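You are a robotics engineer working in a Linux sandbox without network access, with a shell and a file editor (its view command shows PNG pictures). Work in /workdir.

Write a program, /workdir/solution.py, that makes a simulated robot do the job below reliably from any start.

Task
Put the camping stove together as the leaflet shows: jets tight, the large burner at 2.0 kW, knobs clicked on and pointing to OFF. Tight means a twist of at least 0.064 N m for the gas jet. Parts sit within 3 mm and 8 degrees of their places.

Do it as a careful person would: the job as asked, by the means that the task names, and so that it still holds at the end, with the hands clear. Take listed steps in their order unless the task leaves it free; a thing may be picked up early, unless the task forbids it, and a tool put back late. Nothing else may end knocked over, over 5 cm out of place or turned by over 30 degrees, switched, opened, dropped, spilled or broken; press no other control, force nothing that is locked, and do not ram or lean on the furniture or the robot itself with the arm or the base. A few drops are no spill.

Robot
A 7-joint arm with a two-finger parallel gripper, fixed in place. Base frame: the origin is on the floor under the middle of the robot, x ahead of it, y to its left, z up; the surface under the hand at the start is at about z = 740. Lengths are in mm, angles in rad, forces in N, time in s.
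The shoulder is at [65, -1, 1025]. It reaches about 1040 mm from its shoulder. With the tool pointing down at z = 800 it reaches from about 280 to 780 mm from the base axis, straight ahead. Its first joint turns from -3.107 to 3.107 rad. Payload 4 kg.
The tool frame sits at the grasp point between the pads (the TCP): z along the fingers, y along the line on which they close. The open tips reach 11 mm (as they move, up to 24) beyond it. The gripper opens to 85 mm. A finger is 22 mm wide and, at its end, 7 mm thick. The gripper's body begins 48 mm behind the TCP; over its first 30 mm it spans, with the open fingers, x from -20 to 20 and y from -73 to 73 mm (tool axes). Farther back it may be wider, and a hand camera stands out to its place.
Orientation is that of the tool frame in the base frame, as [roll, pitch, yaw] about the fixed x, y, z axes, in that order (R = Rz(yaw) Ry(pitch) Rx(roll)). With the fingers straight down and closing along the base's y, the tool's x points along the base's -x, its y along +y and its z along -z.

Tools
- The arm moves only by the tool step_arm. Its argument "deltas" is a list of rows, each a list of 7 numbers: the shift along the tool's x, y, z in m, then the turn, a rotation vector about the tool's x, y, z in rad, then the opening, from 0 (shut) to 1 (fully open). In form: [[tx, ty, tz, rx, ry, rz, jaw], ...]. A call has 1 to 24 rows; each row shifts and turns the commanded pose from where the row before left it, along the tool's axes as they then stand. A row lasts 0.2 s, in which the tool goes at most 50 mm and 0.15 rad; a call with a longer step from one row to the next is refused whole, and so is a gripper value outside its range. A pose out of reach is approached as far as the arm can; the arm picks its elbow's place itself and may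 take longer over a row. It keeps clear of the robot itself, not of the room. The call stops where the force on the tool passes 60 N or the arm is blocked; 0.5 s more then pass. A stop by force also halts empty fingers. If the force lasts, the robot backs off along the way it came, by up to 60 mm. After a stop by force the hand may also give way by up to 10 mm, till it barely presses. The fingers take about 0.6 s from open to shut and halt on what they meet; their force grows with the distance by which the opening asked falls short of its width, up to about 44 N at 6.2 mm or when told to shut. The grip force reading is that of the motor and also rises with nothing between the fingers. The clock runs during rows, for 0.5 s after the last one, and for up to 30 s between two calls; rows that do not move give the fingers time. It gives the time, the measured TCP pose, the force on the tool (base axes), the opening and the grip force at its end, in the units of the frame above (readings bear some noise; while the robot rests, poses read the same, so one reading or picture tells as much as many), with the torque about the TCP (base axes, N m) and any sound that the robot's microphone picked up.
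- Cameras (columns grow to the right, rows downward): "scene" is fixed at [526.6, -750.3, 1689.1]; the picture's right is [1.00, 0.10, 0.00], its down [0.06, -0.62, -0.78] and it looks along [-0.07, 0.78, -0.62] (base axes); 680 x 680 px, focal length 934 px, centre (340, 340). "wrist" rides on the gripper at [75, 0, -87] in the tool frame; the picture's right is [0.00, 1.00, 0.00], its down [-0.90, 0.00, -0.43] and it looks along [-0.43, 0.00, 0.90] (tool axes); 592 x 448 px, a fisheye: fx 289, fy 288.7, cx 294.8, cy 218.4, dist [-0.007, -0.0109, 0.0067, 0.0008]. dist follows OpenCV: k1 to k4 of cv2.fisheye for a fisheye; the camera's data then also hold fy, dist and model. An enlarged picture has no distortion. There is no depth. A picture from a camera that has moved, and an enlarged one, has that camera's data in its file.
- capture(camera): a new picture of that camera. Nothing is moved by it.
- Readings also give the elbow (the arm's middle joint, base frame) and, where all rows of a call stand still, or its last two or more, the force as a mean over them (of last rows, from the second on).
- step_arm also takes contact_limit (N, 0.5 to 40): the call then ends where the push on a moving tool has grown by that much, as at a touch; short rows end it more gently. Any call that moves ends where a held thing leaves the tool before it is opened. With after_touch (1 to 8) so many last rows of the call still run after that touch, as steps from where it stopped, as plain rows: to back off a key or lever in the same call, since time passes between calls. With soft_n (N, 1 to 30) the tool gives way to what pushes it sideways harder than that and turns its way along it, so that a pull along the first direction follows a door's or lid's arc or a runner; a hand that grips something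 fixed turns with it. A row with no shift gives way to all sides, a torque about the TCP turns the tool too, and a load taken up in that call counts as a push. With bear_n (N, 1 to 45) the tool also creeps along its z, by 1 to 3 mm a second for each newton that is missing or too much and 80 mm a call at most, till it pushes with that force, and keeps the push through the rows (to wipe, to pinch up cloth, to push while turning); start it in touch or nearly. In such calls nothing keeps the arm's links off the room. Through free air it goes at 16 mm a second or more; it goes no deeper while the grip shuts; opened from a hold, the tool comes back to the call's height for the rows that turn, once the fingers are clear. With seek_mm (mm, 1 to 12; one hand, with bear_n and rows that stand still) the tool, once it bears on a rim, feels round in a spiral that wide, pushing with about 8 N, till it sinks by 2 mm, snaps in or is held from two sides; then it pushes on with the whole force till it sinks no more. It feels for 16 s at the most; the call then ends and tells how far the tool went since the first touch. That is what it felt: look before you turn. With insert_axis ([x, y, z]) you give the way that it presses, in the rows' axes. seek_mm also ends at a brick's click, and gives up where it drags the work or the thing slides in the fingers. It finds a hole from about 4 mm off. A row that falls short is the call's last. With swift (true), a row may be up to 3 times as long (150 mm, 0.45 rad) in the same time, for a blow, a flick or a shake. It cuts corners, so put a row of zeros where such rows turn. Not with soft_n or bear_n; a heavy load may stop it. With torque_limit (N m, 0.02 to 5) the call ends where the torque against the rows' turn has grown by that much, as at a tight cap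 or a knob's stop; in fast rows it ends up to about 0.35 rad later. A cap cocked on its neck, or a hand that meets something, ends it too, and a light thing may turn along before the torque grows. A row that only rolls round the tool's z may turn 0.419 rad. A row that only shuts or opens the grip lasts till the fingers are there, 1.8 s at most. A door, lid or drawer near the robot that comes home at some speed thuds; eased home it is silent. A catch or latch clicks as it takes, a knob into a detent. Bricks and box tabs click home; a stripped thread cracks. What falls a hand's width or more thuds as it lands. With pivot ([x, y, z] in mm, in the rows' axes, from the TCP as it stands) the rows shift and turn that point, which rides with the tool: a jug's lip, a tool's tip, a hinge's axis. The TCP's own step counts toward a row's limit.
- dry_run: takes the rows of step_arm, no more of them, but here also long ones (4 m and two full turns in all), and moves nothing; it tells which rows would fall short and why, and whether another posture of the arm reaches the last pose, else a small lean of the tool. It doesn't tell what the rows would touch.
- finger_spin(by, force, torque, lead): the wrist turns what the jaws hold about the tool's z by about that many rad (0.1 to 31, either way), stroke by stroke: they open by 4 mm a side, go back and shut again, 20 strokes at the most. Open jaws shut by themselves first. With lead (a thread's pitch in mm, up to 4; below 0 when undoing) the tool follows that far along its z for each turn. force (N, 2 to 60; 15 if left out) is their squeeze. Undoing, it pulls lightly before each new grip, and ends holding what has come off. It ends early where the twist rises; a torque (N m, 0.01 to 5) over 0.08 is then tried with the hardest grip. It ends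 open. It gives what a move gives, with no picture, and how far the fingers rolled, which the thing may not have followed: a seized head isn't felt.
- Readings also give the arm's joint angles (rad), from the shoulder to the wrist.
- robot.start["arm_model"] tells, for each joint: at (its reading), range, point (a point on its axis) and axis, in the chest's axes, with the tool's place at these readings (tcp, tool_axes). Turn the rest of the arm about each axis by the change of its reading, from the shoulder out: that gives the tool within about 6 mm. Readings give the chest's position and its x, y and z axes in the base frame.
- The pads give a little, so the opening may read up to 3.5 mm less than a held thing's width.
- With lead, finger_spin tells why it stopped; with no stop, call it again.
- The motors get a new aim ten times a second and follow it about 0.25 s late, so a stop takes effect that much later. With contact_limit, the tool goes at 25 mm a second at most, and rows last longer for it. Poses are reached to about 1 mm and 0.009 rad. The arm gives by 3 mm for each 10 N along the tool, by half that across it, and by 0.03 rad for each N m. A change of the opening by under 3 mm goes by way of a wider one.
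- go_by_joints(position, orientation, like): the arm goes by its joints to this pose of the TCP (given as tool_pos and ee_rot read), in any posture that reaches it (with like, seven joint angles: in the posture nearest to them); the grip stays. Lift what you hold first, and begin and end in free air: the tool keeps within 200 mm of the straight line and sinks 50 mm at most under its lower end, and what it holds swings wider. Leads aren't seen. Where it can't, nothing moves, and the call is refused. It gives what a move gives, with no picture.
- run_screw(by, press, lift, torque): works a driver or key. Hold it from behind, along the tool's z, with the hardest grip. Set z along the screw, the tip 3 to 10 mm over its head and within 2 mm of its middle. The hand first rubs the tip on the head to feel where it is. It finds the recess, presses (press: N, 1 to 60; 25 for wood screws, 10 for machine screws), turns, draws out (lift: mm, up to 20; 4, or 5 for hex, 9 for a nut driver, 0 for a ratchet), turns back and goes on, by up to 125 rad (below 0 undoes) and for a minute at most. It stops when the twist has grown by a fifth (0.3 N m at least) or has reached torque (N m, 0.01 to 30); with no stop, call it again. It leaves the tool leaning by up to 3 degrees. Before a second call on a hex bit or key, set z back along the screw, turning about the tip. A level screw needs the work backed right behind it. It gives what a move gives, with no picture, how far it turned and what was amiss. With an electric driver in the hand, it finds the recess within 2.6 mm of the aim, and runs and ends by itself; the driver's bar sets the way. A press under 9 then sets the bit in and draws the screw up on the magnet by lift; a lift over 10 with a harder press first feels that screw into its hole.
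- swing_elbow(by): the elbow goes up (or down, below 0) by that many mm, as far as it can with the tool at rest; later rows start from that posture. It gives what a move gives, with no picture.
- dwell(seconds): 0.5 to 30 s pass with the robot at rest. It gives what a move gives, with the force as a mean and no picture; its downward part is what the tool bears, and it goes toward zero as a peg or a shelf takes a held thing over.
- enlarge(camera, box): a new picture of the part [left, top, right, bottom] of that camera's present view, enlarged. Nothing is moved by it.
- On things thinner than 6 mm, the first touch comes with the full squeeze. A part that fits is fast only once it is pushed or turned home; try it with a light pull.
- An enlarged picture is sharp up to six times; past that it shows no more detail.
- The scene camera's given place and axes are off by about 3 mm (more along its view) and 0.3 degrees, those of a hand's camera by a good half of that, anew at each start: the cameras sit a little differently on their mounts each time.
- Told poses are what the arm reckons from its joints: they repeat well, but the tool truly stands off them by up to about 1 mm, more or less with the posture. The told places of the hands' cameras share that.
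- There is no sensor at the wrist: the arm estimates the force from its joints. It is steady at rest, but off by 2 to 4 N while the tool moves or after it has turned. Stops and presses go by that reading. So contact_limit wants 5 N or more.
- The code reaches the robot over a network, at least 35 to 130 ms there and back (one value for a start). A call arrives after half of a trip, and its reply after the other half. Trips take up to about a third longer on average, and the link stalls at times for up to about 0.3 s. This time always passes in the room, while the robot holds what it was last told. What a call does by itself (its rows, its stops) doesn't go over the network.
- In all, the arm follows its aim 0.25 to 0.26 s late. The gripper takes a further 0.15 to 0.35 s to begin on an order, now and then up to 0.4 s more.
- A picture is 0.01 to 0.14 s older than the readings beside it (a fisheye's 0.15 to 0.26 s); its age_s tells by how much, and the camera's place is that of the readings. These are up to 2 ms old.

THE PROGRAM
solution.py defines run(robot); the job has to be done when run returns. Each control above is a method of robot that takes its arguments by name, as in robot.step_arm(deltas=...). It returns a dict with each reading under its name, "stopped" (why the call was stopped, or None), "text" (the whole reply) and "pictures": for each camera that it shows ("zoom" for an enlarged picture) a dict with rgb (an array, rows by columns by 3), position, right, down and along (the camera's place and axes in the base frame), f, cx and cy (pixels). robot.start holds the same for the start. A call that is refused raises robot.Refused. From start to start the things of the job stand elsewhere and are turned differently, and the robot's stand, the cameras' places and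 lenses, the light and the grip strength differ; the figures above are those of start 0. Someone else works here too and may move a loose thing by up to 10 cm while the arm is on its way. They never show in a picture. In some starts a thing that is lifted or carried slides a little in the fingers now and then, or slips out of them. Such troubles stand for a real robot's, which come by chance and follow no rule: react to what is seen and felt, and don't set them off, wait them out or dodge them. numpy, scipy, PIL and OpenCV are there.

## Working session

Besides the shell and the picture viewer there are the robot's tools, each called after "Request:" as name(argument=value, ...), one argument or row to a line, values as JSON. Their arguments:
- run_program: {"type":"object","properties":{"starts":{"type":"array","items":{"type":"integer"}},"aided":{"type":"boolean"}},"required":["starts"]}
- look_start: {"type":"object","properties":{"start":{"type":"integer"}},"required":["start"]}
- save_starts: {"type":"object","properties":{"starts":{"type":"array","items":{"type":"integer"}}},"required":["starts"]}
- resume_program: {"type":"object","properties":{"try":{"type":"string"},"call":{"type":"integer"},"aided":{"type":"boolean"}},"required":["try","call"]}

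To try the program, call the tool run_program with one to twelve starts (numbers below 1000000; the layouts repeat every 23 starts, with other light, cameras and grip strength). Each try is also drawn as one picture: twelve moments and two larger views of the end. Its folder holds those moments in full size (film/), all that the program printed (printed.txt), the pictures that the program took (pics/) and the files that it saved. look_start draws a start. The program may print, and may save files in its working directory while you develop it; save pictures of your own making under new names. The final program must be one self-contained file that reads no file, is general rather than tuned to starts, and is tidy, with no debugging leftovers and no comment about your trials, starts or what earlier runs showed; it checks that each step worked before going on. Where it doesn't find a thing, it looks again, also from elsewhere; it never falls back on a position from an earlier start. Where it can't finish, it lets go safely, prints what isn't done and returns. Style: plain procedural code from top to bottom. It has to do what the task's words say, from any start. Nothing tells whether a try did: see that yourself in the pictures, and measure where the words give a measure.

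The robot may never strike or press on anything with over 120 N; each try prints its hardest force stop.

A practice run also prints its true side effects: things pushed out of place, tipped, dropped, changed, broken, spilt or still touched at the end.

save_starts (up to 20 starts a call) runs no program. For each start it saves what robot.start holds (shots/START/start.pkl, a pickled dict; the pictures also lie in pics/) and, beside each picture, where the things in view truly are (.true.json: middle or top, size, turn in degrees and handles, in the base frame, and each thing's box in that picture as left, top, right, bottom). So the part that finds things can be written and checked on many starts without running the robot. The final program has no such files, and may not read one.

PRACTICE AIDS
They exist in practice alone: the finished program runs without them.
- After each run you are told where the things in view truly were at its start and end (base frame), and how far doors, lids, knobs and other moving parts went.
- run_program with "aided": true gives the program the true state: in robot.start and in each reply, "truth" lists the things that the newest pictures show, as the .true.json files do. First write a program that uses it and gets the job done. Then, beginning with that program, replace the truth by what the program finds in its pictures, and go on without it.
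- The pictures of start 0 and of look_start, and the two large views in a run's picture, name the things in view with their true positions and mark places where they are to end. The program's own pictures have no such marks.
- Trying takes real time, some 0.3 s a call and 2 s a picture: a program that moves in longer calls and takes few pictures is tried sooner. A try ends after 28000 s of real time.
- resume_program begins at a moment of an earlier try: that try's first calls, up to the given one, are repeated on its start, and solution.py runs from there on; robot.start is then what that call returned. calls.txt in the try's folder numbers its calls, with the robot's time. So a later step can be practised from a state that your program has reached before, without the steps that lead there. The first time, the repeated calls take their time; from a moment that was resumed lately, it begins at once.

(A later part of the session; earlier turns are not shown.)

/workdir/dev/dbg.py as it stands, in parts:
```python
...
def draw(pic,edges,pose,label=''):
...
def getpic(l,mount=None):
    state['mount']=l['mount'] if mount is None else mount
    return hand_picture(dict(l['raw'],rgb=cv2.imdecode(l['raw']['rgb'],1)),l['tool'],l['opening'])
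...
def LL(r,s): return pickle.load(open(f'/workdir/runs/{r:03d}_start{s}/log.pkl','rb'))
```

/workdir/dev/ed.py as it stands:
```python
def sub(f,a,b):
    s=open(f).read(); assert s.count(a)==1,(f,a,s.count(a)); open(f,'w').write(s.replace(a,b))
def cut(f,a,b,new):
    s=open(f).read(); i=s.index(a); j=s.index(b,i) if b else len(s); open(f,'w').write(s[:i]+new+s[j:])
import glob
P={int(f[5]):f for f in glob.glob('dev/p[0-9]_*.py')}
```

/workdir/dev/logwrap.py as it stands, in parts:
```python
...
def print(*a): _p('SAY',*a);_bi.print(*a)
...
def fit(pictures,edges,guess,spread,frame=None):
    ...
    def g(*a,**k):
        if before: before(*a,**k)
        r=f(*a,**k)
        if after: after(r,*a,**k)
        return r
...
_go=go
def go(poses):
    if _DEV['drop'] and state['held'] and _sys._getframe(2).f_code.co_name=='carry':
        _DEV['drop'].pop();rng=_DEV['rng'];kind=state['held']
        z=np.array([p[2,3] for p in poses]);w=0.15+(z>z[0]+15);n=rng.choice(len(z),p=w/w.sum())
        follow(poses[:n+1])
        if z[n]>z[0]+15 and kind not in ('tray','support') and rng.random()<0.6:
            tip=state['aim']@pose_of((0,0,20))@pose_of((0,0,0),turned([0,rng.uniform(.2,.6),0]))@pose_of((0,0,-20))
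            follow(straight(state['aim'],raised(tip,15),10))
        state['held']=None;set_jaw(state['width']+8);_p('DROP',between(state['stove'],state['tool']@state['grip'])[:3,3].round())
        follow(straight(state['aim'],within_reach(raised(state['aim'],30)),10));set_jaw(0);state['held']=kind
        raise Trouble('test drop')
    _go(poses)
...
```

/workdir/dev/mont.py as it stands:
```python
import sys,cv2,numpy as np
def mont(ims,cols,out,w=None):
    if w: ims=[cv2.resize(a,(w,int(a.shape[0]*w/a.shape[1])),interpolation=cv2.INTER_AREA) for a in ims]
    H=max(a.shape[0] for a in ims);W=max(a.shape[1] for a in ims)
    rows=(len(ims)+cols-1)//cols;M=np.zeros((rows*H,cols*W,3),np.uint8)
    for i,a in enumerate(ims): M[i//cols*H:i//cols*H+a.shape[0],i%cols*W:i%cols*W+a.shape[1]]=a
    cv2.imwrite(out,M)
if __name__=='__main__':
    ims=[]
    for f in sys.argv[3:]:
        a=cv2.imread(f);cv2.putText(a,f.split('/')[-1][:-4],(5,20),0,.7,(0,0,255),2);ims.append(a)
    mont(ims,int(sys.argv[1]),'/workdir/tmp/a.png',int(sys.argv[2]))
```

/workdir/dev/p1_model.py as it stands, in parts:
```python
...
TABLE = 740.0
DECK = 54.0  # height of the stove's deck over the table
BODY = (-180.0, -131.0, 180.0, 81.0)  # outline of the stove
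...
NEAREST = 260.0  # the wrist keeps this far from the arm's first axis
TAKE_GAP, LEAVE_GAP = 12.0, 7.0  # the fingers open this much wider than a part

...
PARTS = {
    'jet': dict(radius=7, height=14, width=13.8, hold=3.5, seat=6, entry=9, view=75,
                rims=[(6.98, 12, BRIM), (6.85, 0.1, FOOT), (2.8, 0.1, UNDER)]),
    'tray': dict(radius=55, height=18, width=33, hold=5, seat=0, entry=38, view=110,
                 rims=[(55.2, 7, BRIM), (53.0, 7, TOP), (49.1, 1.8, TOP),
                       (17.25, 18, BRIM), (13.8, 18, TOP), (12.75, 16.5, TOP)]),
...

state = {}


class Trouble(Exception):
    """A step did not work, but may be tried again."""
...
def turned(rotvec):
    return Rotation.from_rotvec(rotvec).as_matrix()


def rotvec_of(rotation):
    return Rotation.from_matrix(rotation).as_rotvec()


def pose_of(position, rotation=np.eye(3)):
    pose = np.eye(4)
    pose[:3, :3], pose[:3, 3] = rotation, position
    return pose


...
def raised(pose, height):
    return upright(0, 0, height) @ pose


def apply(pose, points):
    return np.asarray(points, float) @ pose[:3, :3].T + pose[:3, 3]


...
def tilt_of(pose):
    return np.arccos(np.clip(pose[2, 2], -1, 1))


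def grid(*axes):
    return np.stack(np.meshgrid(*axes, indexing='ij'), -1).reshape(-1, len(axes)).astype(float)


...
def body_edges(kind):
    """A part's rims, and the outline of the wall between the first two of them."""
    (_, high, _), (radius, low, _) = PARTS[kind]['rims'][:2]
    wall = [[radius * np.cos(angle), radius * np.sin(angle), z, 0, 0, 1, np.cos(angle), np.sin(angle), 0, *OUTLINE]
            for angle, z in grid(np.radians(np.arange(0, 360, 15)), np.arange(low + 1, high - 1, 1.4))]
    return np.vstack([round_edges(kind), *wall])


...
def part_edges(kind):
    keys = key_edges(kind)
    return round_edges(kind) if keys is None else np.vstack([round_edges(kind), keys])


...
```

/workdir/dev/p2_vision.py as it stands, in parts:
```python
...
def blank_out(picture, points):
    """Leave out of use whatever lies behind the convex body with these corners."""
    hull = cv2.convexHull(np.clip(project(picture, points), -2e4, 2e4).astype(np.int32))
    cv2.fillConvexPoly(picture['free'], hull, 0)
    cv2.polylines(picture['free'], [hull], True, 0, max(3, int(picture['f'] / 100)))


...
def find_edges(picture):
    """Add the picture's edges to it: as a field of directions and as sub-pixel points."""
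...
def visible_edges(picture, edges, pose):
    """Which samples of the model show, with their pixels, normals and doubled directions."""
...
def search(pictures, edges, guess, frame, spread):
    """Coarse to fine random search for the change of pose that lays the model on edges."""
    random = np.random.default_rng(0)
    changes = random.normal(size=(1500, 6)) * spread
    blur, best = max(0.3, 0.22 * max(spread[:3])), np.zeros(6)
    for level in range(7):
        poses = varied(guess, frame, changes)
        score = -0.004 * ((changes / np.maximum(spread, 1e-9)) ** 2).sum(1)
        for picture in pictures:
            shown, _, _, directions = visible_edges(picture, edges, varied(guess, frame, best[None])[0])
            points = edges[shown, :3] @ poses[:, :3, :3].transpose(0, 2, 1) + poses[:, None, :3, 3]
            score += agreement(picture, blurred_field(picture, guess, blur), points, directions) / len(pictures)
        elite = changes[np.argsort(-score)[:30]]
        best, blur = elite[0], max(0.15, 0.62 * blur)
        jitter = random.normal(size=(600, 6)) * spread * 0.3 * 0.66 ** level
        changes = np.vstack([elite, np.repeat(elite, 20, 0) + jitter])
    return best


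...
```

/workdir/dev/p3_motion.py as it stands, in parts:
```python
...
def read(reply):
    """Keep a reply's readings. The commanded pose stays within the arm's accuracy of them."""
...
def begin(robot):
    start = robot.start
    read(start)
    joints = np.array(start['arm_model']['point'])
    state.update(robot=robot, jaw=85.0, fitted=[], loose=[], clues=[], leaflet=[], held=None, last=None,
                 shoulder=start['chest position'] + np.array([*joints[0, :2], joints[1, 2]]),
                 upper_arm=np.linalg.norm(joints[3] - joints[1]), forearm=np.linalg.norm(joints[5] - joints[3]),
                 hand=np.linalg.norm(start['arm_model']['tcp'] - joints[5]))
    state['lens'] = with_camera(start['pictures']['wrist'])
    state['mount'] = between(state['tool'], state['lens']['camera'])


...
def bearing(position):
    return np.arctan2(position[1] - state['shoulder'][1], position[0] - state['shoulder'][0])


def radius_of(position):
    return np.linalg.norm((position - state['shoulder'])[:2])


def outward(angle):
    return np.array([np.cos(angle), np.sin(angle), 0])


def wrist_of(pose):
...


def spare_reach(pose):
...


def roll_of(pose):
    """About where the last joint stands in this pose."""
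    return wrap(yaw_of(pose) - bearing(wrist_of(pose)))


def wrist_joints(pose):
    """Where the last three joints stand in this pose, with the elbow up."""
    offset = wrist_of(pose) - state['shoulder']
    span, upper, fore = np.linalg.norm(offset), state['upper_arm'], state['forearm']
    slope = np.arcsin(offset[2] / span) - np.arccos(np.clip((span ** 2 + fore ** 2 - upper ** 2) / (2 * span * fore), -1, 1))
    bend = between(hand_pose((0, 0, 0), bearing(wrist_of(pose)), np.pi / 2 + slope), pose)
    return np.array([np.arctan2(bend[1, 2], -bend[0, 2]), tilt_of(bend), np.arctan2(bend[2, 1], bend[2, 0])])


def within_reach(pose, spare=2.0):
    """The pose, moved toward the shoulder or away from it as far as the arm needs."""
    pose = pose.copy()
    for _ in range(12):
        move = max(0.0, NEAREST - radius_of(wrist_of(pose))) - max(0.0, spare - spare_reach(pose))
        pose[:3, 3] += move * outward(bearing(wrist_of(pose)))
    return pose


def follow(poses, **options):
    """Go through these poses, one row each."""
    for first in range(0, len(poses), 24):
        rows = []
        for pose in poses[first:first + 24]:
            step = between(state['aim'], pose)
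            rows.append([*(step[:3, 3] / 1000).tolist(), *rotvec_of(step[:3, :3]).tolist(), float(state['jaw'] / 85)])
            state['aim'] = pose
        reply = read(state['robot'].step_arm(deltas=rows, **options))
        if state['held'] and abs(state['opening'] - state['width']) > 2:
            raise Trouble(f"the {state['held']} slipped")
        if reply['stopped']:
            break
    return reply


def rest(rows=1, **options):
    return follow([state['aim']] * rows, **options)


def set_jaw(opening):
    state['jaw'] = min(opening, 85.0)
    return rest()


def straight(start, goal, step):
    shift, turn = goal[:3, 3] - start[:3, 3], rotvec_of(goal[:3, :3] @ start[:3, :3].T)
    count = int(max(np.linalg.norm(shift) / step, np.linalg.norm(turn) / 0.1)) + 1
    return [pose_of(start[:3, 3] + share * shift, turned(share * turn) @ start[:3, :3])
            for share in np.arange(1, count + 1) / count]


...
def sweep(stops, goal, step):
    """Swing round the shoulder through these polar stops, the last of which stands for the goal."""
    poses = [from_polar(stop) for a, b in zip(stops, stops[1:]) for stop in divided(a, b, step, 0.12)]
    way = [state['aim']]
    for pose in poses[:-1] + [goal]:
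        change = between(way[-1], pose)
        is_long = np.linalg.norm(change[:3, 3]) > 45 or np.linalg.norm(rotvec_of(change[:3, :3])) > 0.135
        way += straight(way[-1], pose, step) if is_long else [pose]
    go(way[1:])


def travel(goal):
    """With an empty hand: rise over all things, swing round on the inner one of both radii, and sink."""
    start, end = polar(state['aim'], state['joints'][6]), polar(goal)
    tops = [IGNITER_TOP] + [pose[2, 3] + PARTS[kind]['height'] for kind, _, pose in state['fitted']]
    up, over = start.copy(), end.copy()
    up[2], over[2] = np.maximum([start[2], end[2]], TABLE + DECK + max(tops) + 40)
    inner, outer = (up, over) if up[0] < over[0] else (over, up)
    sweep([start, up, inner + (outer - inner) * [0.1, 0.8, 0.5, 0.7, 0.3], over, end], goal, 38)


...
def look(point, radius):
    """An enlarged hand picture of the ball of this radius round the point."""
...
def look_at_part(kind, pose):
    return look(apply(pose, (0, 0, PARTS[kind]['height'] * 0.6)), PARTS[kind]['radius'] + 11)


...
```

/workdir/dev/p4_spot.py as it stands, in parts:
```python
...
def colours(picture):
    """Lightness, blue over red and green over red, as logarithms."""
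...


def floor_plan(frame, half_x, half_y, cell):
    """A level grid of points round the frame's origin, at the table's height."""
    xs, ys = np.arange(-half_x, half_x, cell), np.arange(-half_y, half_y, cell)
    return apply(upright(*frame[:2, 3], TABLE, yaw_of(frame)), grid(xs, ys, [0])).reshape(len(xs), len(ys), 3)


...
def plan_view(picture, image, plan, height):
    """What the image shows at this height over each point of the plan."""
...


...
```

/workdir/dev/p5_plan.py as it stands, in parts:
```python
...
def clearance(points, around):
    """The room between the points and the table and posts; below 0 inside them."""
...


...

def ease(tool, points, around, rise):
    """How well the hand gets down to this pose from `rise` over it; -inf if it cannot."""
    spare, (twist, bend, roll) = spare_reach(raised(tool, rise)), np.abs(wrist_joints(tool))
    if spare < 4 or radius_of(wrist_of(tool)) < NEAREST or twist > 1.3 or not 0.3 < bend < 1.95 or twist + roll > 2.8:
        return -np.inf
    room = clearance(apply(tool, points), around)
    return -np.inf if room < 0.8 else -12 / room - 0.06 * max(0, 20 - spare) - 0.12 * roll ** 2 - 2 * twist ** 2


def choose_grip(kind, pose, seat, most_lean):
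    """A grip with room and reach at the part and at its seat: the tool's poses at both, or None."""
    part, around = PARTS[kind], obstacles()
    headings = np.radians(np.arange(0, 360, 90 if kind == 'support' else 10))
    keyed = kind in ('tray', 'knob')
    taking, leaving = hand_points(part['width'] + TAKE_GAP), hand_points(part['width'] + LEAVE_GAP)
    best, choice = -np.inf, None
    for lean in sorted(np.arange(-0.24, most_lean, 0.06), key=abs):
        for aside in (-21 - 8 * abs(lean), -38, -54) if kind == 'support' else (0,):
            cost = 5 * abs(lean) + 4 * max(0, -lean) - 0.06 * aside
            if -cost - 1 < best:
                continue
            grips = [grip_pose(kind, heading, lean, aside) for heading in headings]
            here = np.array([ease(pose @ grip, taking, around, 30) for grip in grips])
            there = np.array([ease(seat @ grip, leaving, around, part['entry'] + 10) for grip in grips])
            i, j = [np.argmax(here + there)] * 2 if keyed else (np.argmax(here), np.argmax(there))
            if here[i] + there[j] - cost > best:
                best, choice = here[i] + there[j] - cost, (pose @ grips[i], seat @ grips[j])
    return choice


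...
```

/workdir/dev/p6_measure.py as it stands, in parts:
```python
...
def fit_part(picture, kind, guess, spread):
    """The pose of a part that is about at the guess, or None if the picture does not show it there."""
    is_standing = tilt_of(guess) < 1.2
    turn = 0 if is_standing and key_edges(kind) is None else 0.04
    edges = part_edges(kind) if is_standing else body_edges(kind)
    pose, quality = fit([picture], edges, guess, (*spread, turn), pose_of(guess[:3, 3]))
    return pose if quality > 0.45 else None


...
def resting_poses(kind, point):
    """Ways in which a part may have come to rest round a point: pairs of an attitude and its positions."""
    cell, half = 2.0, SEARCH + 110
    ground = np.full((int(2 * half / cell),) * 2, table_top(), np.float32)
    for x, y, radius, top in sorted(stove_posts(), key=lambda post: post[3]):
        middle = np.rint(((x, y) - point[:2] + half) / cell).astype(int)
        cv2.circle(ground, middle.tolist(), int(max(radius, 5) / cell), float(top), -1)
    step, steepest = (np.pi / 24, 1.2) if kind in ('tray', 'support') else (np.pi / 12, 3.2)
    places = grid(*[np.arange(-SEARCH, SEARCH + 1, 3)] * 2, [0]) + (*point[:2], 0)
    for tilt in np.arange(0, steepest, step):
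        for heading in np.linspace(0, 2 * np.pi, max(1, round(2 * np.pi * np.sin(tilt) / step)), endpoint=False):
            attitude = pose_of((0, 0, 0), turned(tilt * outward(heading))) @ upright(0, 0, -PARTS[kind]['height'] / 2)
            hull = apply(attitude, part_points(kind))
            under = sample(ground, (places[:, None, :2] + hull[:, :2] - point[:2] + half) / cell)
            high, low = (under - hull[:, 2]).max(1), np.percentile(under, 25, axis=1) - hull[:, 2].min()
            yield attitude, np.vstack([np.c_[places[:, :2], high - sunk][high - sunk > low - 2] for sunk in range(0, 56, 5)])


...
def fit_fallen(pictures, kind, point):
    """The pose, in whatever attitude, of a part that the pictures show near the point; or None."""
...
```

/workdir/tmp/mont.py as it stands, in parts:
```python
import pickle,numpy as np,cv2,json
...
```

View /workdir/start0/pics/000_scene.png

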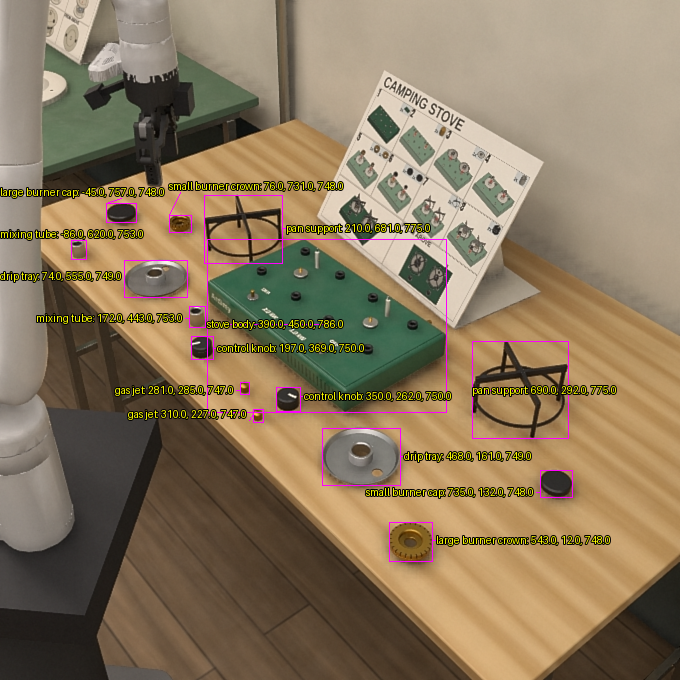

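```bash
cd /workdir && for s in 8 9 11 14 16 21; do echo "--- $s"; grep -n -B4 -A3 "REFUSED step_arm" runs/016_start$s/dev.txt | cut -c1-260 | head -24; done; grep -h "SAY" runs/016_start*/dev.txt | sort | uniq -c | sort -rn | cut -c1-200
```

```text
--- 8
182-      fit measure_stove [112] 353.95 481.07 794.46 yaw -44.3 tilt 0.0 d [ 0.3 -0.4 -0.2] q 0.77
183-FALLEN 115 ([431.0, 385.0, 817.0], 60) at [122.0, -15.0, 23.0] true [((430.0, 386.0, 817.0), 61)]
184-   PLAN [([-2.21, -0.81], [-1.3, 0.9, -0.7]), ([0.28, 0.24], [-0.1, 0.6, 0.4])] direct
185-      t 929.1 [414.6, 391.9, 904.0] F [-0.5, 2.5, 1.5] o 53.2 ['out of reach, approached as far as the arm can: row 18 (row 18: joint 6 at its end (1 is at the shoulder); short by 1.0 mm and 0.07 rad)']
186:REFUSED step_arm row 1 steps farther than a row can; nothing moved
187-SAY Trying again: row 1 steps farther than a row can; nothing moved.
188:REFUSED step_arm row 1 steps farther than a row can; nothing moved
189-SAY Trying again: row 1 steps farther than a row can; nothing moved.
190-untwist [-0.073, 0.445, -0.768, 1.449, 0.199, 1.162, 2.827] [0.529, 0.276, -0.014, 1.534, 0.0, 1.33, 0.005]
191-      fit measure_stove [116] 354.27 480.91 794.20 yaw -44.3 tilt 0.0 d [ 0.3 -0.2 -0.3] q 0.78
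192-FALLEN 119 ([431.0, 386.0, 817.0], 61) at [121.0, -15.0, 23.0] true [((430.0, 386.0, 817.0), 61)]
193-   PLAN [([-2.21, -0.82], [-1.3, 0.9, -0.7]), ([0.28, 0.24], [-0.1, 0.6, 0.4])] direct
194-      t 999.2 [423.5, 382.1, 903.6] F [0.7, 0.5, 2.0] o 53.2 ['out of reach, approached as far as the arm can: row 18 (row 18: joint 6 at its end (1 is at the shoulder); short by 2.0 mm and 0.07 rad)']
195:REFUSED step_arm row 1 steps farther than a row can; nothing moved
196-SAY Trying again: row 1 steps farther than a row can; nothing moved.
197:REFUSED step_arm row 1 steps farther than a row can; nothing moved
198-SAY Trying again: row 1 steps farther than a row can; nothing moved.
199-untwist [-0.15, 0.469, -0.85, 1.45, 0.239, 1.168, 2.798] [0.475, 0.278, -0.052, 1.538, 0.012, 1.325, -0.005]
200-      fit measure_stove [120] 354.37 481.15 794.76 yaw -44.3 tilt 0.0 d [0.1 0.2 0.6] q 0.78
201-FALLEN 123 ([431.0, 385.0, 817.0], 61) at [121.0, -15.0, 23.0] true [((430.0, 386.0, 817.0), 61)]
202-   PLAN [([-2.2, -0.82], [-1.3, 0.9, -0.7]), ([0.28, 0.24], [-0.1, 0.6, 0.4])] direct
203-      t 1063.8 [424.4, 383.6, 904.0] F [-0.3, 1.2, 2.6] o 53.2 ['out of reach, approached as far as the arm can: row 18 (row 18: joint 6 at its end (1 is at the shoulder); short by 1.0 mm and 0.07 rad)']
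204:REFUSED step_arm row 1 steps farther than a row can; nothing moved
205-SAY Trying again: row 1 steps farther than a row can; nothing moved.
--- 9
--- 11
238-   PLAN [([0.03, 0.1], [-0.0, 0.4, 0.0]), ([-1.55, -0.9], [-0.8, 1.4, -0.7])] OTHER
239-      fit pick [159] 391.85 326.08 757.49 yaw -132.6 tilt 91.1 d [-0.4  0.9 -0.6] q 0.88
240-      fit pick [160] 390.47 326.73 757.75 yaw -132.1 tilt 90.9 d [-1.4  0.6  0.3] q 0.75
241-      t 1195.0 [499.7, 358.6, 920.0] F [0.8, 0.7, -0.8] o 40.3 ['out of reach, approached as far as the arm can: row 12 (row 12: joint 6 at its end (1 is at the shoulder); short by 19.0 mm and 0.14 rad)']
242:REFUSED step_arm row 1 steps farther than a row can; nothing moved
243-SAY Trying again: row 1 steps farther than a row can; nothing moved.
244-      t 1196.0 [500.5, 358.1, 923.0] F [-1.0, 0.2, 0.0] o 40.3 ['out of reach, approached as far as the arm can: row 1 (row 1: joint 6 at its end (1 is at the shoulder); short by 18.0 mm and 0.0 rad)']
245-untwist [0.363, 1.276, -0.63, 0.356, 0.035, 2.049, -0.922] [0.654, 0.279, -0.037, 1.534, 0.014, 1.33, -0.007]
--- 14
--- 16
--- 21
259-   PLAN None direct
260-   PLAN None OTHER
261-   PLAN [([1.88, -0.9], [1.1, 1.1, 0.5]), ([1.59, 0.6], [-0.6, 1.3, 2.1])] OTHER
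262-      t 1524.7 [300.6, 464.0, 905.0] F [-2.7, -1.0, -3.6] o 45.1 ['out of reach, approached as far as the arm can: row 16 (row 16: joint 6 at its end (1 is at the shoulder); short by 1.0 mm and 0.105 rad)']
263:REFUSED step_arm row 1 steps farther than a row can; nothing moved
264-SAY Trying again: row 1 steps farther than a row can; nothing moved.
265-      t 1525.6 [297.9, 460.9, 918.5] F [-3.7, -1.0, -1.6] o 45.1 ['out of reach, approached as far as the arm can: row 1 (row 1: joint 6 at its end (1 is at the shoulder); short by 21.0 mm and 0.0 rad)']
266:REFUSED step_arm row 1 steps farther than a row can; nothing moved
267-SAY Trying again: row 1 steps farther than a row can; nothing moved.
268-      fit measure_stove [195] 466.48 556.11 796.62 yaw -46.2 tilt 0.0 d [ 0.5 -0.1  0.3] q 0.54
269-FALLEN 198 ([287.0, 471.0, 751.0], 179) at [-62.0, -189.0, -46.0] true [((287.0, 469.0, 750.0), 180)]
     32 SAY Trying again: test drop.
     11 SAY Trying again: row 1 steps farther than a row can; nothing moved.
      4 SAY The stove is assembled.
      3 SAY Trying again: the jet is stuck.
      1 SAY Trying again: the support slipped.
      1 SAY Trying again: the large crown slipped.
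      1 SAY Trying again: the large cap slipped.
      1 SAY Trying again: the knob is no longer where it was seen.
      1 SAY Stopped: the small cap could not be fitted.
      1 SAY Stopped: no loose support was found.
      1 SAY Not done: right support, left knob, right knob.
      1 SAY Not done: right small cap, left support, right support, left knob, right knob.
```

```bash
cd /workdir && cat > tmp/t1.py <<'E'
exec(open('dev/dbg.py').read())
for s in (8,9,11,14,16,21):
    L=LL(16,s);out=[]
    for l in L:
        if l['raw'].get('model')=='fisheye':
            p=getpic(l);plan=floor_plan(pose_of(p['camera'][:3,3]),240,240,4)
            colour=colours(p);table = plan_view(p, colour, plan, 0)[plan_view(p, p['free'], plan, 0) > 0]
            table = table[(table[:, 1] < -0.3) & (table[:, 2] < 0)]
            out.append(np.median(table[table[:, 0] >= np.median(table[:, 0])], 0))
    out=np.array(out);print(s,len(out),out.min(0),out.max(0))
    print([ (i,l['fallen']['kind']) for i,l in enumerate(L) if 'fallen' in l])
E
python3 tmp/t1.py; sed -n '/== small cap/,$p' runs/016_start8/dev.txt | grep -v "fit \|stopped in row" | cut -c1-200 | head -30
```

```text
8 14 [ 4.86 -0.52 -0.18] [ 5.02 -0.5  -0.16]
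[(23, 'jet'), (50, 'tube'), (56, 'tube'), (62, 'tube'), (89, 'small crown'), (102, 'large cap'), (115, 'small cap'), (119, 'small cap'), (123, 'small cap'), (127, 'small cap')]
9 25 [ 4.8  -0.63 -0.2 ] [ 5.04 -0.6  -0.19]
[(51, 'tube'), (57, 'tube'), (63, 'tube'), (76, 'large crown'), (96, 'large cap'), (102, 'large cap'), (108, 'large cap'), (114, 'large cap'), (134, 'support'), (147, 'support'), (159, 'support'), (162, 'support'), (165, 'support'), (168, 'support'), (171, 'support'), (174, 'support'), (177, 'support'), (180, 'support'), (183, 'support'), (186, 'support'), (189, 'support'), (192, 'support'), (195, 'support'), (198, 'support'), (201, 'support'), (204, 'support'), (207, 'support'), (210, 'support')]
11 30 [ 4.27 -0.53 -0.15] [ 4.91 -0.41 -0.13]
[(23, 'jet'), (36, 'tray'), (56, 'tube'), (83, 'small crown'), (117, 'support'), (137, 'knob'), (155, 'knob'), (158, 'knob'), (164, 'knob')]
14 25 [ 4.71 -0.6  -0.21] [ 4.95 -0.53 -0.19]
[(16, 'jet'), (50, 'tray'), (63, 'tube'), (69, 'tube'), (89, 'large crown'), (109, 'large cap'), (143, 'knob'), (149, 'knob')]
16 18 [ 4.96 -0.49 -0.18] [ 5.1  -0.44 -0.16]
[(30, 'tray'), (57, 'tube'), (84, 'large cap'), (97, 'small cap'), (117, 'support')]
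21 40 [ 4.71 -0.64 -0.21] [ 4.91 -0.6  -0.19]
[(16, 'jet'), (22, 'jet'), (43, 'jet'), (46, 'jet'), (49, 'jet'), (55, 'jet'), (69, 'jet'), (75, 'jet'), (81, 'jet'), (87, 'jet'), (93, 'jet'), (113, 'tray'), (126, 'tube'), (181, 'support'), (194, 'knob'), (198, 'knob'), (204, 'knob'), (210, 'knob'), (229, 'knob')]
== small cap 1
   PLAN [([0.06, 0.0], [0.0, 0.5, 0.1]), ([0.63, 0.0], [-0.0, 1.0, 0.6])] direct
DROP [ 98. -11.  56.]
SAY Trying again: test drop.
FALLEN 115 ([431.0, 385.0, 817.0], 60) at [122.0, -15.0, 23.0] true [((430.0, 386.0, 817.0), 61)]
   PLAN [([-2.21, -0.81], [-1.3, 0.9, -0.7]), ([0.28, 0.24], [-0.1, 0.6, 0.4])] direct
      t 929.1 [414.6, 391.9, 904.0] F [-0.5, 2.5, 1.5] o 53.2 ['out of reach, approached as far as the arm can: row 18 (row 18: joint 6 at its end (1 is at the shoulder); short by 1.0 mm and 0.07 rad)
REFUSED step_arm row 1 steps farther than a row can; nothing moved
SAY Trying again: row 1 steps farther than a row can; nothing moved.
REFUSED step_arm row 1 steps farther than a row can; nothing moved
SAY Trying again: row 1 steps farther than a row can; nothing moved.
untwist [-0.073, 0.445, -0.768, 1.449, 0.199, 1.162, 2.827] [0.529, 0.276, -0.014, 1.534, 0.0, 1.33, 0.005]
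FALLEN 119 ([431.0, 386.0, 817.0], 61) at [121.0, -15.0, 23.0] true [((430.0, 386.0, 817.0), 61)]
   PLAN [([-2.21, -0.82], [-1.3, 0.9, -0.7]), ([0.28, 0.24], [-0.1, 0.6, 0.4])] direct
      t 999.2 [423.5, 382.1, 903.6] F [0.7, 0.5, 2.0] o 53.2 ['out of reach, approached as far as the arm can: row 18 (row 18: joint 6 at its end (1 is at the shoulder); short by 2.0 mm and 0.07 rad)'
REFUSED step_arm row 1 steps farther than a row can; nothing moved
SAY Trying again: row 1 steps farther than a row can; nothing moved.
REFUSED step_arm row 1 steps farther than a row can; nothing moved
SAY Trying again: row 1 steps farther than a row can; nothing moved.
untwist [-0.15, 0.469, -0.85, 1.45, 0.239, 1.168, 2.798] [0.475, 0.278, -0.052, 1.538, 0.012, 1.325, -0.005]
FALLEN 123 ([431.0, 385.0, 817.0], 61) at [121.0, -15.0, 23.0] true [((430.0, 386.0, 817.0), 61)]
   PLAN [([-2.2, -0.82], [-1.3, 0.9, -0.7]), ([0.28, 0.24], [-0.1, 0.6, 0.4])] direct
      t 1063.8 [424.4, 383.6, 904.0] F [-0.3, 1.2, 2.6] o 53.2 ['out of reach, approached as far as the arm can: row 18 (row 18: joint 6 at its end (1 is at the shoulder); short by 1.0 mm and 0.07 rad
REFUSED step_arm row 1 steps farther than a row can; nothing moved
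SAY Trying again: row 1 steps farther than a row can; nothing moved.
REFUSED step_arm row 1 steps farther than a row can; nothing moved
SAY Trying again: row 1 steps farther than a row can; nothing moved.
untwist [-0.093, 0.44, -0.757, 1.456, 0.194, 1.159, 2.82] [0.482, 0.278, -0.047, 1.538, 0.012, 1.325, -0.007]
FALLEN 127 ([431.0, 385.0, 817.0], 61) at [122.0, -15.0, 23.0] true [((430.0, 386.0, 817.0), 61)]
   PLAN [([-2.21, -0.82], [-1.3, 0.9, -0.7]), ([0.28, 0.24], [-0.1, 0.6, 0.4])] direct
```

```bash
cd /workdir && cat dev/mont.py; cat > tmp/t2.py <<'E'
exec(open('dev/dbg.py').read())
ims=[]
for s,i in ((21,14),(21,15),(21,16),(8,23),(11,23),(14,16),(9,76),(9,145),(9,146),(9,147)):
    l=LL(16,s)[i];p=getpic(l);c=colours(p)
    im=p['rgb'][:,:,::-1].copy()
    m=cv2.morphologyEx(((c[...,1]<-0.8)).astype(np.uint8),cv2.MORPH_OPEN,np.ones((5,5)))
    cv2.drawContours(im,cv2.findContours(m,cv2.RETR_LIST,cv2.CHAIN_APPROX_NONE)[0],-1,(255,0,255),1)
    print(s,i,np.percentile(c[...,1][m>0],[10,50,90]) if m.any() else None,m.sum(),p['f'])
    ims.append(im)
for k,im in enumerate(ims): cv2.imwrite(f'tmp/m{k}.png',im)
E
python3 tmp/t2.py && python3 dev/mont.py 4 400 tmp/m[0-9].png
```

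```text
import sys,cv2,numpy as np
def mont(ims,cols,out,w=None):
    if w: ims=[cv2.resize(a,(w,int(a.shape[0]*w/a.shape[1])),interpolation=cv2.INTER_AREA) for a in ims]
    H=max(a.shape[0] for a in ims);W=max(a.shape[1] for a in ims)
    rows=(len(ims)+cols-1)//cols;M=np.zeros((rows*H,cols*W,3),np.uint8)
    for i,a in enumerate(ims): M[i//cols*H:i//cols*H+a.shape[0],i%cols*W:i%cols*W+a.shape[1]]=a
    cv2.imwrite(out,M)
if __name__=='__main__':
    ims=[]
    for f in sys.argv[3:]:
        a=cv2.imread(f);cv2.putText(a,f.split('/')[-1][:-4],(5,20),0,.7,(0,0,255),2);ims.append(a)
    mont(ims,int(sys.argv[1]),'/workdir/tmp/a.png',int(sys.argv[2]))
21 14 [-1.52 -1.32 -0.89] 3379 811.3
21 15 [-1.55 -1.33 -1.05] 3267 811.8
21 16 [-1.51 -1.35 -1.08] 2882 812.8
8 23 [-1.35 -1.22 -0.98] 2710 812.3
11 23 [-1.37 -1.21 -1.01] 2723 818.0
14 16 [-1.6 -1.3 -1.1] 5331 810.8
9 76 [-1.62 -1.31 -1.03] 15295 625.6
9 145 [-1.77 -1.44 -1.02] 1020 400.9
9 146 [-1.76 -1.29 -0.85] 4113 398.7
9 147 [-1.85 -1.53 -1.03] 1247 398.2
```

View /workdir/tmp/a.png

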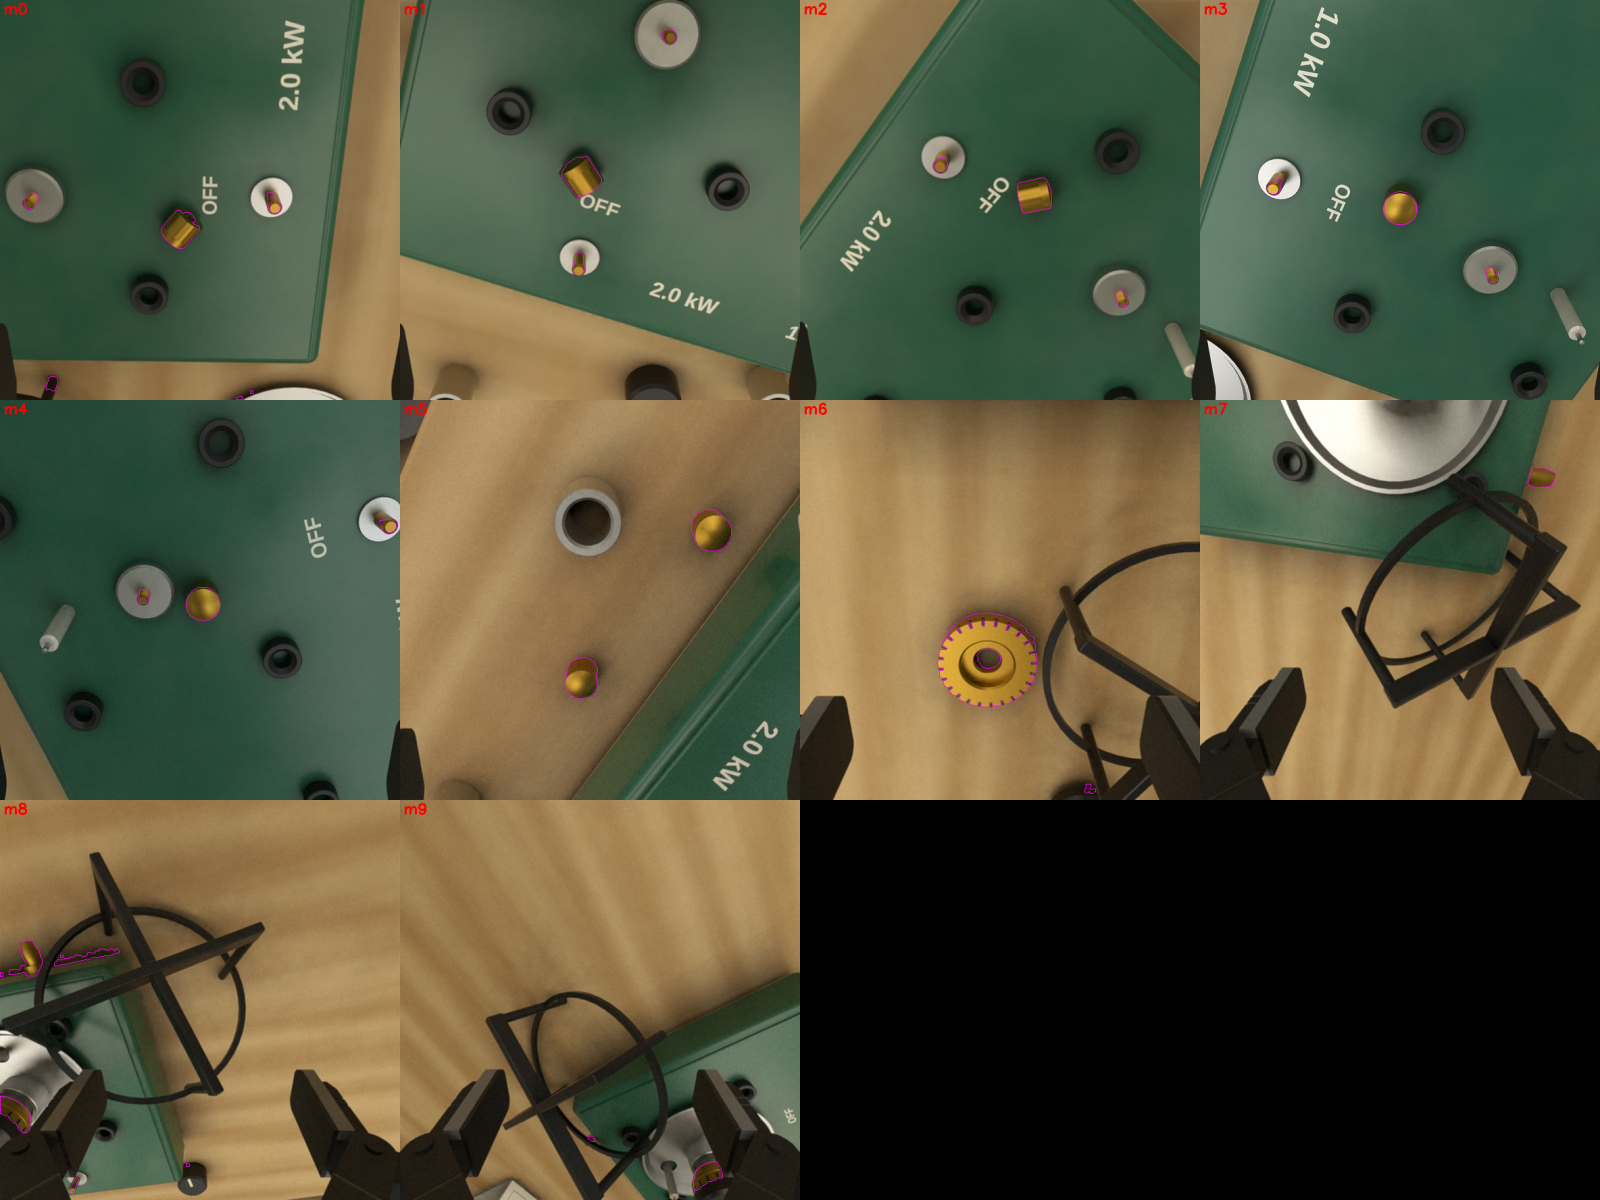

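```bash
cd /workdir && mkdir -p dev/old/v16 && cp dev/p[0-9]_*.py dev/logwrap.py dev/old/v16/ && cat > tmp/e1.py <<'E'
exec(open('dev/ed.py').read())
# A
cut(P[3],"def roll_of(pose):","def wrist_joints",'')
cut(P[3],"def within_reach(","def rest(",'''def within_reach(pose, spare=2.0):
    """The pose, moved toward the shoulder or away from it as far as the arm needs."""
    pose = pose.copy()
    for _ in range(12):
        too_far = max(0.0, spare - spare_reach(pose)) or max(0.0, 150 * (wrist_joints(pose)[1] - MOST_BEND))
        too_near = max(0.0, NEAREST - radius_of(wrist_of(pose)))
        if too_far + too_near < 0.01:
            break
        pose[:3, 3] += (too_near - too_far) * outward(bearing(wrist_of(pose)))
    return pose


def straight(start, goal, step, turn=0.1):
    """Poses after the start up to the goal, no farther apart than the step and the turn."""
    shift, rotvec = goal[:3, 3] - start[:3, 3], rotvec_of(goal[:3, :3] @ start[:3, :3].T)
    count = int(max(np.linalg.norm(shift) / step, np.linalg.norm(rotvec) / turn)) + 1
    return [pose_of(start[:3, 3] + share * shift, turned(share * rotvec) @ start[:3, :3])
            for share in np.arange(1, count + 1) / count]


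def follow(poses, **options):
    """Go through these poses, in one row each where that is possible."""
    poses = list(poses)
    while True:
        way = [state['aim']]
        while poses and len(way) < 22:
            way += straight(way[-1], poses.pop(0), 45, 0.135)
        rows = [[*(step[:3, 3] / 1000).tolist(), *rotvec_of(step[:3, :3]).tolist(), float(state['jaw'] / 85)]
                for step in map(between, way, way[1:])]
        reply = state['robot'].step_arm(deltas=rows, **options)
        state['aim'] = way[-1]
        read(reply)
        if state['held'] and abs(state['opening'] - state['width']) > 2:
            raise Trouble(f"the {state['held']} slipped")
        if reply['stopped'] or not poses:
            return reply


''')
cut(P[3],"def straight(start, goal, step):","def go(poses)",'')
cut(P[3],"    way = [state['aim']]\n    for pose in poses[:-1] + [goal]:","def travel",'''    go(poses[:-1] + [goal])


''')
sub(P[1],"TAKE_GAP, LEAVE_GAP","MOST_BEND = 1.97  # of the wrist\nTAKE_GAP, LEAVE_GAP")
sub(P[1],"state = {}\n","state = {}\nrandom = np.random.default_rng(0)\n")
sub(P[2],"    random = np.random.default_rng(0)\n","")
# B + failed grips
cut(P[5],"def ease(","def choose_grip",'''def ease(tool, points, around, rise):
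    """How well the hand gets down to this pose from `rise` over it; -inf if it cannot."""
    spare, (twist, bend, roll) = spare_reach(raised(tool, rise)), np.abs(wrist_joints(tool))
    is_bent_well = bend > 0.3 and wrist_joints(raised(tool, rise))[1] < MOST_BEND
    if spare < 4 or radius_of(wrist_of(tool)) < NEAREST or twist > 1.3 or twist + roll > 2.8 or not is_bent_well:
        return -np.inf
    room = clearance(apply(tool, points), around)
    if room < 0.8:
        return -np.inf
    failures = sum(np.linalg.norm((tool - other)[:3] * (40, 40, 40, 1)) < 25 for other in state['failed'])
    return -12 / room - 0.06 * max(0, 20 - spare) - 0.12 * roll ** 2 - 2 * twist ** 2 - 3 * failures


''')
sub(P[3],"clues=[], leaflet=[], held=None, last=None,","fallen={}, clues=[], failed=[], leaflet=[], held=None,")
# C
sub(P[6],'''    for picture in pictures:
        find_edges(picture)
    part, edges, best''','''    for picture in pictures:
        if kind.endswith(('jet', 'crown')):
            picture['free'] &= near_brass(picture)
        find_edges(picture)
    part, edges, best''')
sub(P[4],"def floor_plan(",'''def near_brass(picture):
    brass = cv2.erode((colours(picture)[..., 1] < -0.9).astype(np.uint8), np.ones((9, 9)))
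    return cv2.dilate(brass, np.ones((31, 31)))


def floor_plan(''')
# D
sub(P[6],"np.percentile(under, 25, axis=1) - hull[:, 2].min()\n","np.percentile(under, 25, axis=1) - hull[:, 2].min()\n            low -= 2 + 0.3 * PARTS[kind]['radius'] * abs(np.sin(2 * tilt))\n")
sub(P[6],"[high - sunk > low - 2]","[high - sunk > low]")
# F
sub(P[3],'''    return look(apply(pose, (0, 0, PARTS[kind]['height'] * 0.6)), PARTS[kind]['radius'] + 11)
''','''    picture = look(apply(pose, (0, 0, PARTS[kind]['height'] * 0.6)), PARTS[kind]['radius'] + 11)
    if pose[2, 3] < TABLE + DECK / 2:
        blank_out(picture, apply(state['stove'], grid(BODY[::2], BODY[1::2], [0])))
    return picture
''')
sub(P[6],'''    pose, quality = fit([picture], edges, guess, (*spread, turn), pose_of(guess[:3, 3]))
    return pose if quality > 0.45 else None''','''    fits = [fit([picture], edges, guess, (*spread, turn), pose_of(guess[:3, 3])) for _ in range(3)]
    pose, quality = max(fits, key=lambda found: found[1])
    return pose if quality > 0.45 else None''')
E
python3 tmp/e1.py && cat > tmp/t3.py <<'E'
exec(open('dev/dbg.py').read())
for s in map(int,sys.argv[1:]):
    L=LL(16,s)
    for i,l in enumerate(L):
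        f=l.get('fallen')
        if not f or (s==9 and i>165): continue
        if not f['kind'].endswith(('jet','crown','support')) and os.environ.get('ALL') is None: continue
        state.update(stove=l['stove'],fitted=l['fitted']);kind=f['kind'];h=PARTS[kind]['height'];t=time.time()
        T=fit_fallen([getpic(L[n]) for n in f['pics']],kind,f['point'])
        d=lambda T:None if T is None else (apply(T,(0,0,h/2)).round(0).tolist(),round(np.degrees(tilt_of(T))))
        c=f['point'] if T is None else apply(T,(0,0,h/2))
        tr=sorted(f['truth'],key=lambda o:np.linalg.norm(c-o[1]))[:1]
        print(s,i,kind,'old',d(f['T']),'new',d(T),[o[1:] for o in tr],'%.0fs'%(time.time()-t),flush=True)
E
(timeout 560 python3 tmp/t3.py 21 8 > tmp/o1 2>&1 &) ; timeout 560 python3 tmp/t3.py 9 11 14 16 2>&1; sleep 20; cat tmp/o1
```

```text
9 76 large crown old ([582.0, 214.0, 748.0], 0) new ([582.0, 214.0, 748.0], 0) [((581.0, 214.0, 748.0), 0)] 27s
9 134 support old ([214.0, 799.0, 774.0], 0) new ([214.0, 799.0, 774.0], 0) [((214.0, 800.0, 775.0), 0)] 35s
9 147 support old None new ([599.0, 389.0, 796.0], 40) [((599.0, 390.0, 798.0), 40)] 54s
9 159 support old None new ([599.0, 389.0, 797.0], 41) [((599.0, 390.0, 798.0), 40)] 52s
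9 162 support old None new None [((599.0, 390.0, 798.0), 40)] 38s
9 165 support old None new None [((355.0, 558.0, 829.0), 0)] 72s
11 23 jet old ([535.0, 494.0, 802.0], 0) new ([535.0, 494.0, 802.0], 0) [((535.0, 495.0, 801.0), 0)] 11s
11 83 small crown old ([367.0, 598.0, 804.0], 1) new ([367.0, 598.0, 804.0], 1) [((367.0, 599.0, 802.0), 2)] 29s
11 117 support old ([544.0, 504.0, 833.0], 3) new ([544.0, 504.0, 833.0], 3) [((544.0, 504.0, 833.0), 3)] 58s
14 16 jet old ([335.0, 349.0, 746.0], 1) new ([335.0, 349.0, 746.0], 1) [((335.0, 348.0, 747.0), 0)] 12s
14 89 large crown old ([708.0, 244.0, 748.0], 0) new ([708.0, 244.0, 748.0], 2) [((708.0, 243.0, 748.0), 0)] 22s
16 117 support old ([495.0, 406.0, 830.0], 1) new ([495.0, 406.0, 830.0], 1) [((495.0, 406.0, 830.0), 1)] 53s
21 16 jet old ([404.0, 557.0, 802.0], 7) new ([354.0, 591.0, 802.0], 90) [((355.0, 590.0, 801.0), 90)] 13s
21 22 jet old None new ([353.0, 589.0, 801.0], 90) [((354.0, 589.0, 801.0), 90)] 11s
21 43 jet old None new None [((407.0, 621.0, 807.0), 0)] 13s
21 46 jet old None new None [((354.0, 589.0, 801.0), 90)] 7s
21 49 jet old ([403.0, 556.0, 801.0], 4) new ([353.0, 589.0, 802.0], 90) [((354.0, 589.0, 801.0), 90)] 10s
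21 55 jet old None new ([352.0, 587.0, 802.0], 90) [((353.0, 587.0, 801.0), 90)] 11s
21 69 jet old ([403.0, 553.0, 802.0], 12) new ([352.0, 587.0, 802.0], 90) [((353.0, 587.0, 801.0), 90)] 10s
21 75 jet old ([352.0, 587.0, 802.0], 91) new ([352.0, 587.0, 802.0], 91) [((353.0, 586.0, 801.0), 90)] 10s
21 81 jet old ([87.0, 691.0, 749.0], 180) new ([87.0, 691.0, 749.0], 180) [((87.0, 690.0, 747.0), 180)] 10s
21 87 jet old ([72.0, 716.0, 748.0], 87) new ([72.0, 716.0, 748.0], 87) [((73.0, 715.0, 747.0), 87)] 10s
21 93 jet old ([68.0, 716.0, 748.0], 0) new ([68.0, 716.0, 748.0], 0) [((69.0, 716.0, 747.0), 0)] 9s
21 181 support old ([524.0, 479.0, 834.0], 5) new ([524.0, 479.0, 834.0], 5) [((525.0, 478.0, 833.0), 4)] 60s
8 23 jet old ([374.0, 393.0, 801.0], 0) new ([374.0, 393.0, 801.0], 0) [((374.0, 393.0, 801.0), 0)] 11s
8 89 small crown old ([315.0, 456.0, 802.0], 0) new ([315.0, 456.0, 802.0], 0) [((315.0, 457.0, 802.0), 0)] 27s
```

```bash
cd /workdir && cat > tmp/e2.py <<'E'
exec(open('dev/ed.py').read())
cut(P[3],"def follow(","def rest(",'''def follow(poses, **options):
    """Go through these poses, in one row each where that is possible."""
    while True:
        way = [state['aim']]
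        for pose in poses:
            way += straight(way[-1], pose, 45, 0.135)
        way, poses = way[:25], way[25:]
        rows = [[*(step[:3, 3] / 1000).tolist(), *rotvec_of(step[:3, :3]).tolist(), float(state['jaw'] / 85)]
                for step in map(between, way, way[1:])]
        reply = state['robot'].step_arm(deltas=rows, **options)
        state['aim'] = way[-1]
        read(reply)
        if state['held'] and abs(state['opening'] - state['width']) > 2:
            raise Trouble(f"the {state['held']} slipped")
        if reply['stopped'] or not poses:
            return reply


''')
E
python3 tmp/e2.py; cat > tmp/t4.py <<'E'
exec(open('dev/dbg.py').read())
NE={}
for k in PARTS: NE[part_edges(k).tobytes()]=k;NE[body_edges(k).tobytes()]=k
ims=[]
for s in map(int,sys.argv[1:]):
    L=LL(16,s);n=0;t0=time.time()
    for i,l in enumerate(L):
        for f in l['fits']:
            if f['who'] not in ('pick','pose_on_seat'): continue
            kind=NE[f['edges'].tobytes()];state.update(stove=l['stove']);p=getpic(l);g=f['guess']
            if g[2,3]<TABLE+DECK/2: blank_out(p, apply(state['stove'], grid(BODY[::2], BODY[1::2], [0])))
            r=[fit([p],f['edges'],g,f['spread'],f['frame']) for _ in range(3)];T,q=max(r,key=lambda x:x[1]);n+=1
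            d=np.linalg.norm((T-f['T'])[:3,3])
            if q<0.68 or d>0.7:
                print(s,i,kind,f['who'],'old %.2f'%f['q'],(f['T']-g)[:3,3].round(1),'new',np.round([x[1] for x in r],2),(T-g)[:3,3].round(1),len(visible_edges(p,f['edges'],T)[0]),flush=True)
                if q<0.62: cv2.imwrite(f'tmp/q{s}_{i}.png',draw(p,f['edges'],T))
    print(s,n,(time.time()-t0)/n)
E
rm -f tmp/q*.png; (timeout 560 python3 tmp/t4.py 21 8 16 > tmp/o1 2>&1 &) ; timeout 560 python3 tmp/t4.py 9 11 14 2>&1; sleep 20; cat tmp/o1
```

```text
9 12 jet pick old 0.58 [-0.1 -0.8  0. ] new [0.37 0.37 0.37] [-0.1 -0.8  0. ] 11
9 52 tube pick old 0.50 [ 1.7 -2.3  0.7] new [0.91 0.91 0.91] [ 0.2 -0.6 -0.8] 43
9 53 tube pick old 0.47 [-2.1  2.1 -0.3] new [0. 0. 0.] [0. 0. 0.] 0
9 58 tube pick old 0.66 [0.1 0.2 1. ] new [0.69 0.69 0.69] [-0.1  0.6 -0.3] 91
9 65 tube pick old 0.95 [-1.2 -0.1 -0.1] new [0.93 0.93 0.93] [-0.7  0.2  0.3] 152
9 53 0.6348022289995877
11 62 0.6825656275595388
14 18 jet pick old 0.80 [ 0.7 -0.3  0. ] new [0.33 0.33 0.33] [ 0.7 -0.3 -0. ] 10
14 31 jet pick old 0.52 [ 0.2 -0.2  0. ] new [0.37 0.37 0.37] [ 0.1 -0.2  0. ] 11
14 32 jet pick old 0.43 [-0.1  0.2  0. ] new [0. 0. 0.] [0. 0. 0.] 0
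14 110 large cap pick old 0.53 [ 1.5 -0.4 -0.3] new [0.53 0.53 0.82] [ 0.5 -0.9 -3.3] 186
14 64 0.7097649164497852
21 17 jet pick old 0.62 [ 2.8 -1.5 -0.2] new [0.62 0.62 0.62] [ 2.8 -1.5 -0.2] 50
21 18 jet pick old 0.59 [-0.   0.1  0. ] new [0.58 0.55 0.55] [0.1 0.1 0. ] 43
21 50 jet pick old 0.60 [ 1.4 -2.3  0.1] new [0.6 0.6 0.6] [ 1.4 -2.3  0.1] 50
21 51 jet pick old 0.61 [ 0.   0.4 -0.1] new [0.61 0.63 0.63] [ 0.   0.3 -0.1] 46
21 70 jet pick old 0.64 [1.7 2.7 0.1] new [0.64 0.64 0.64] [1.7 2.7 0.1] 50
21 71 jet pick old 0.56 [-1.   0.5 -0.1] new [0.56 0.56 0.56] [-1.   0.5 -0.1] 45
21 211 knob pick old 0.04 [ 0.2  0.4 -0.1] new [0.04 0.04 0.04] [ 0.2  0.4 -0.1] 217
21 77 0.6122650976304884
8 41 0.6283594922321599
16 106 support pick old 0.54 [1.5 0.1 0.4] new [0.54 0.52 0.54] [1.5 0.2 0.5] 217
16 58 0.7332938580677427
```

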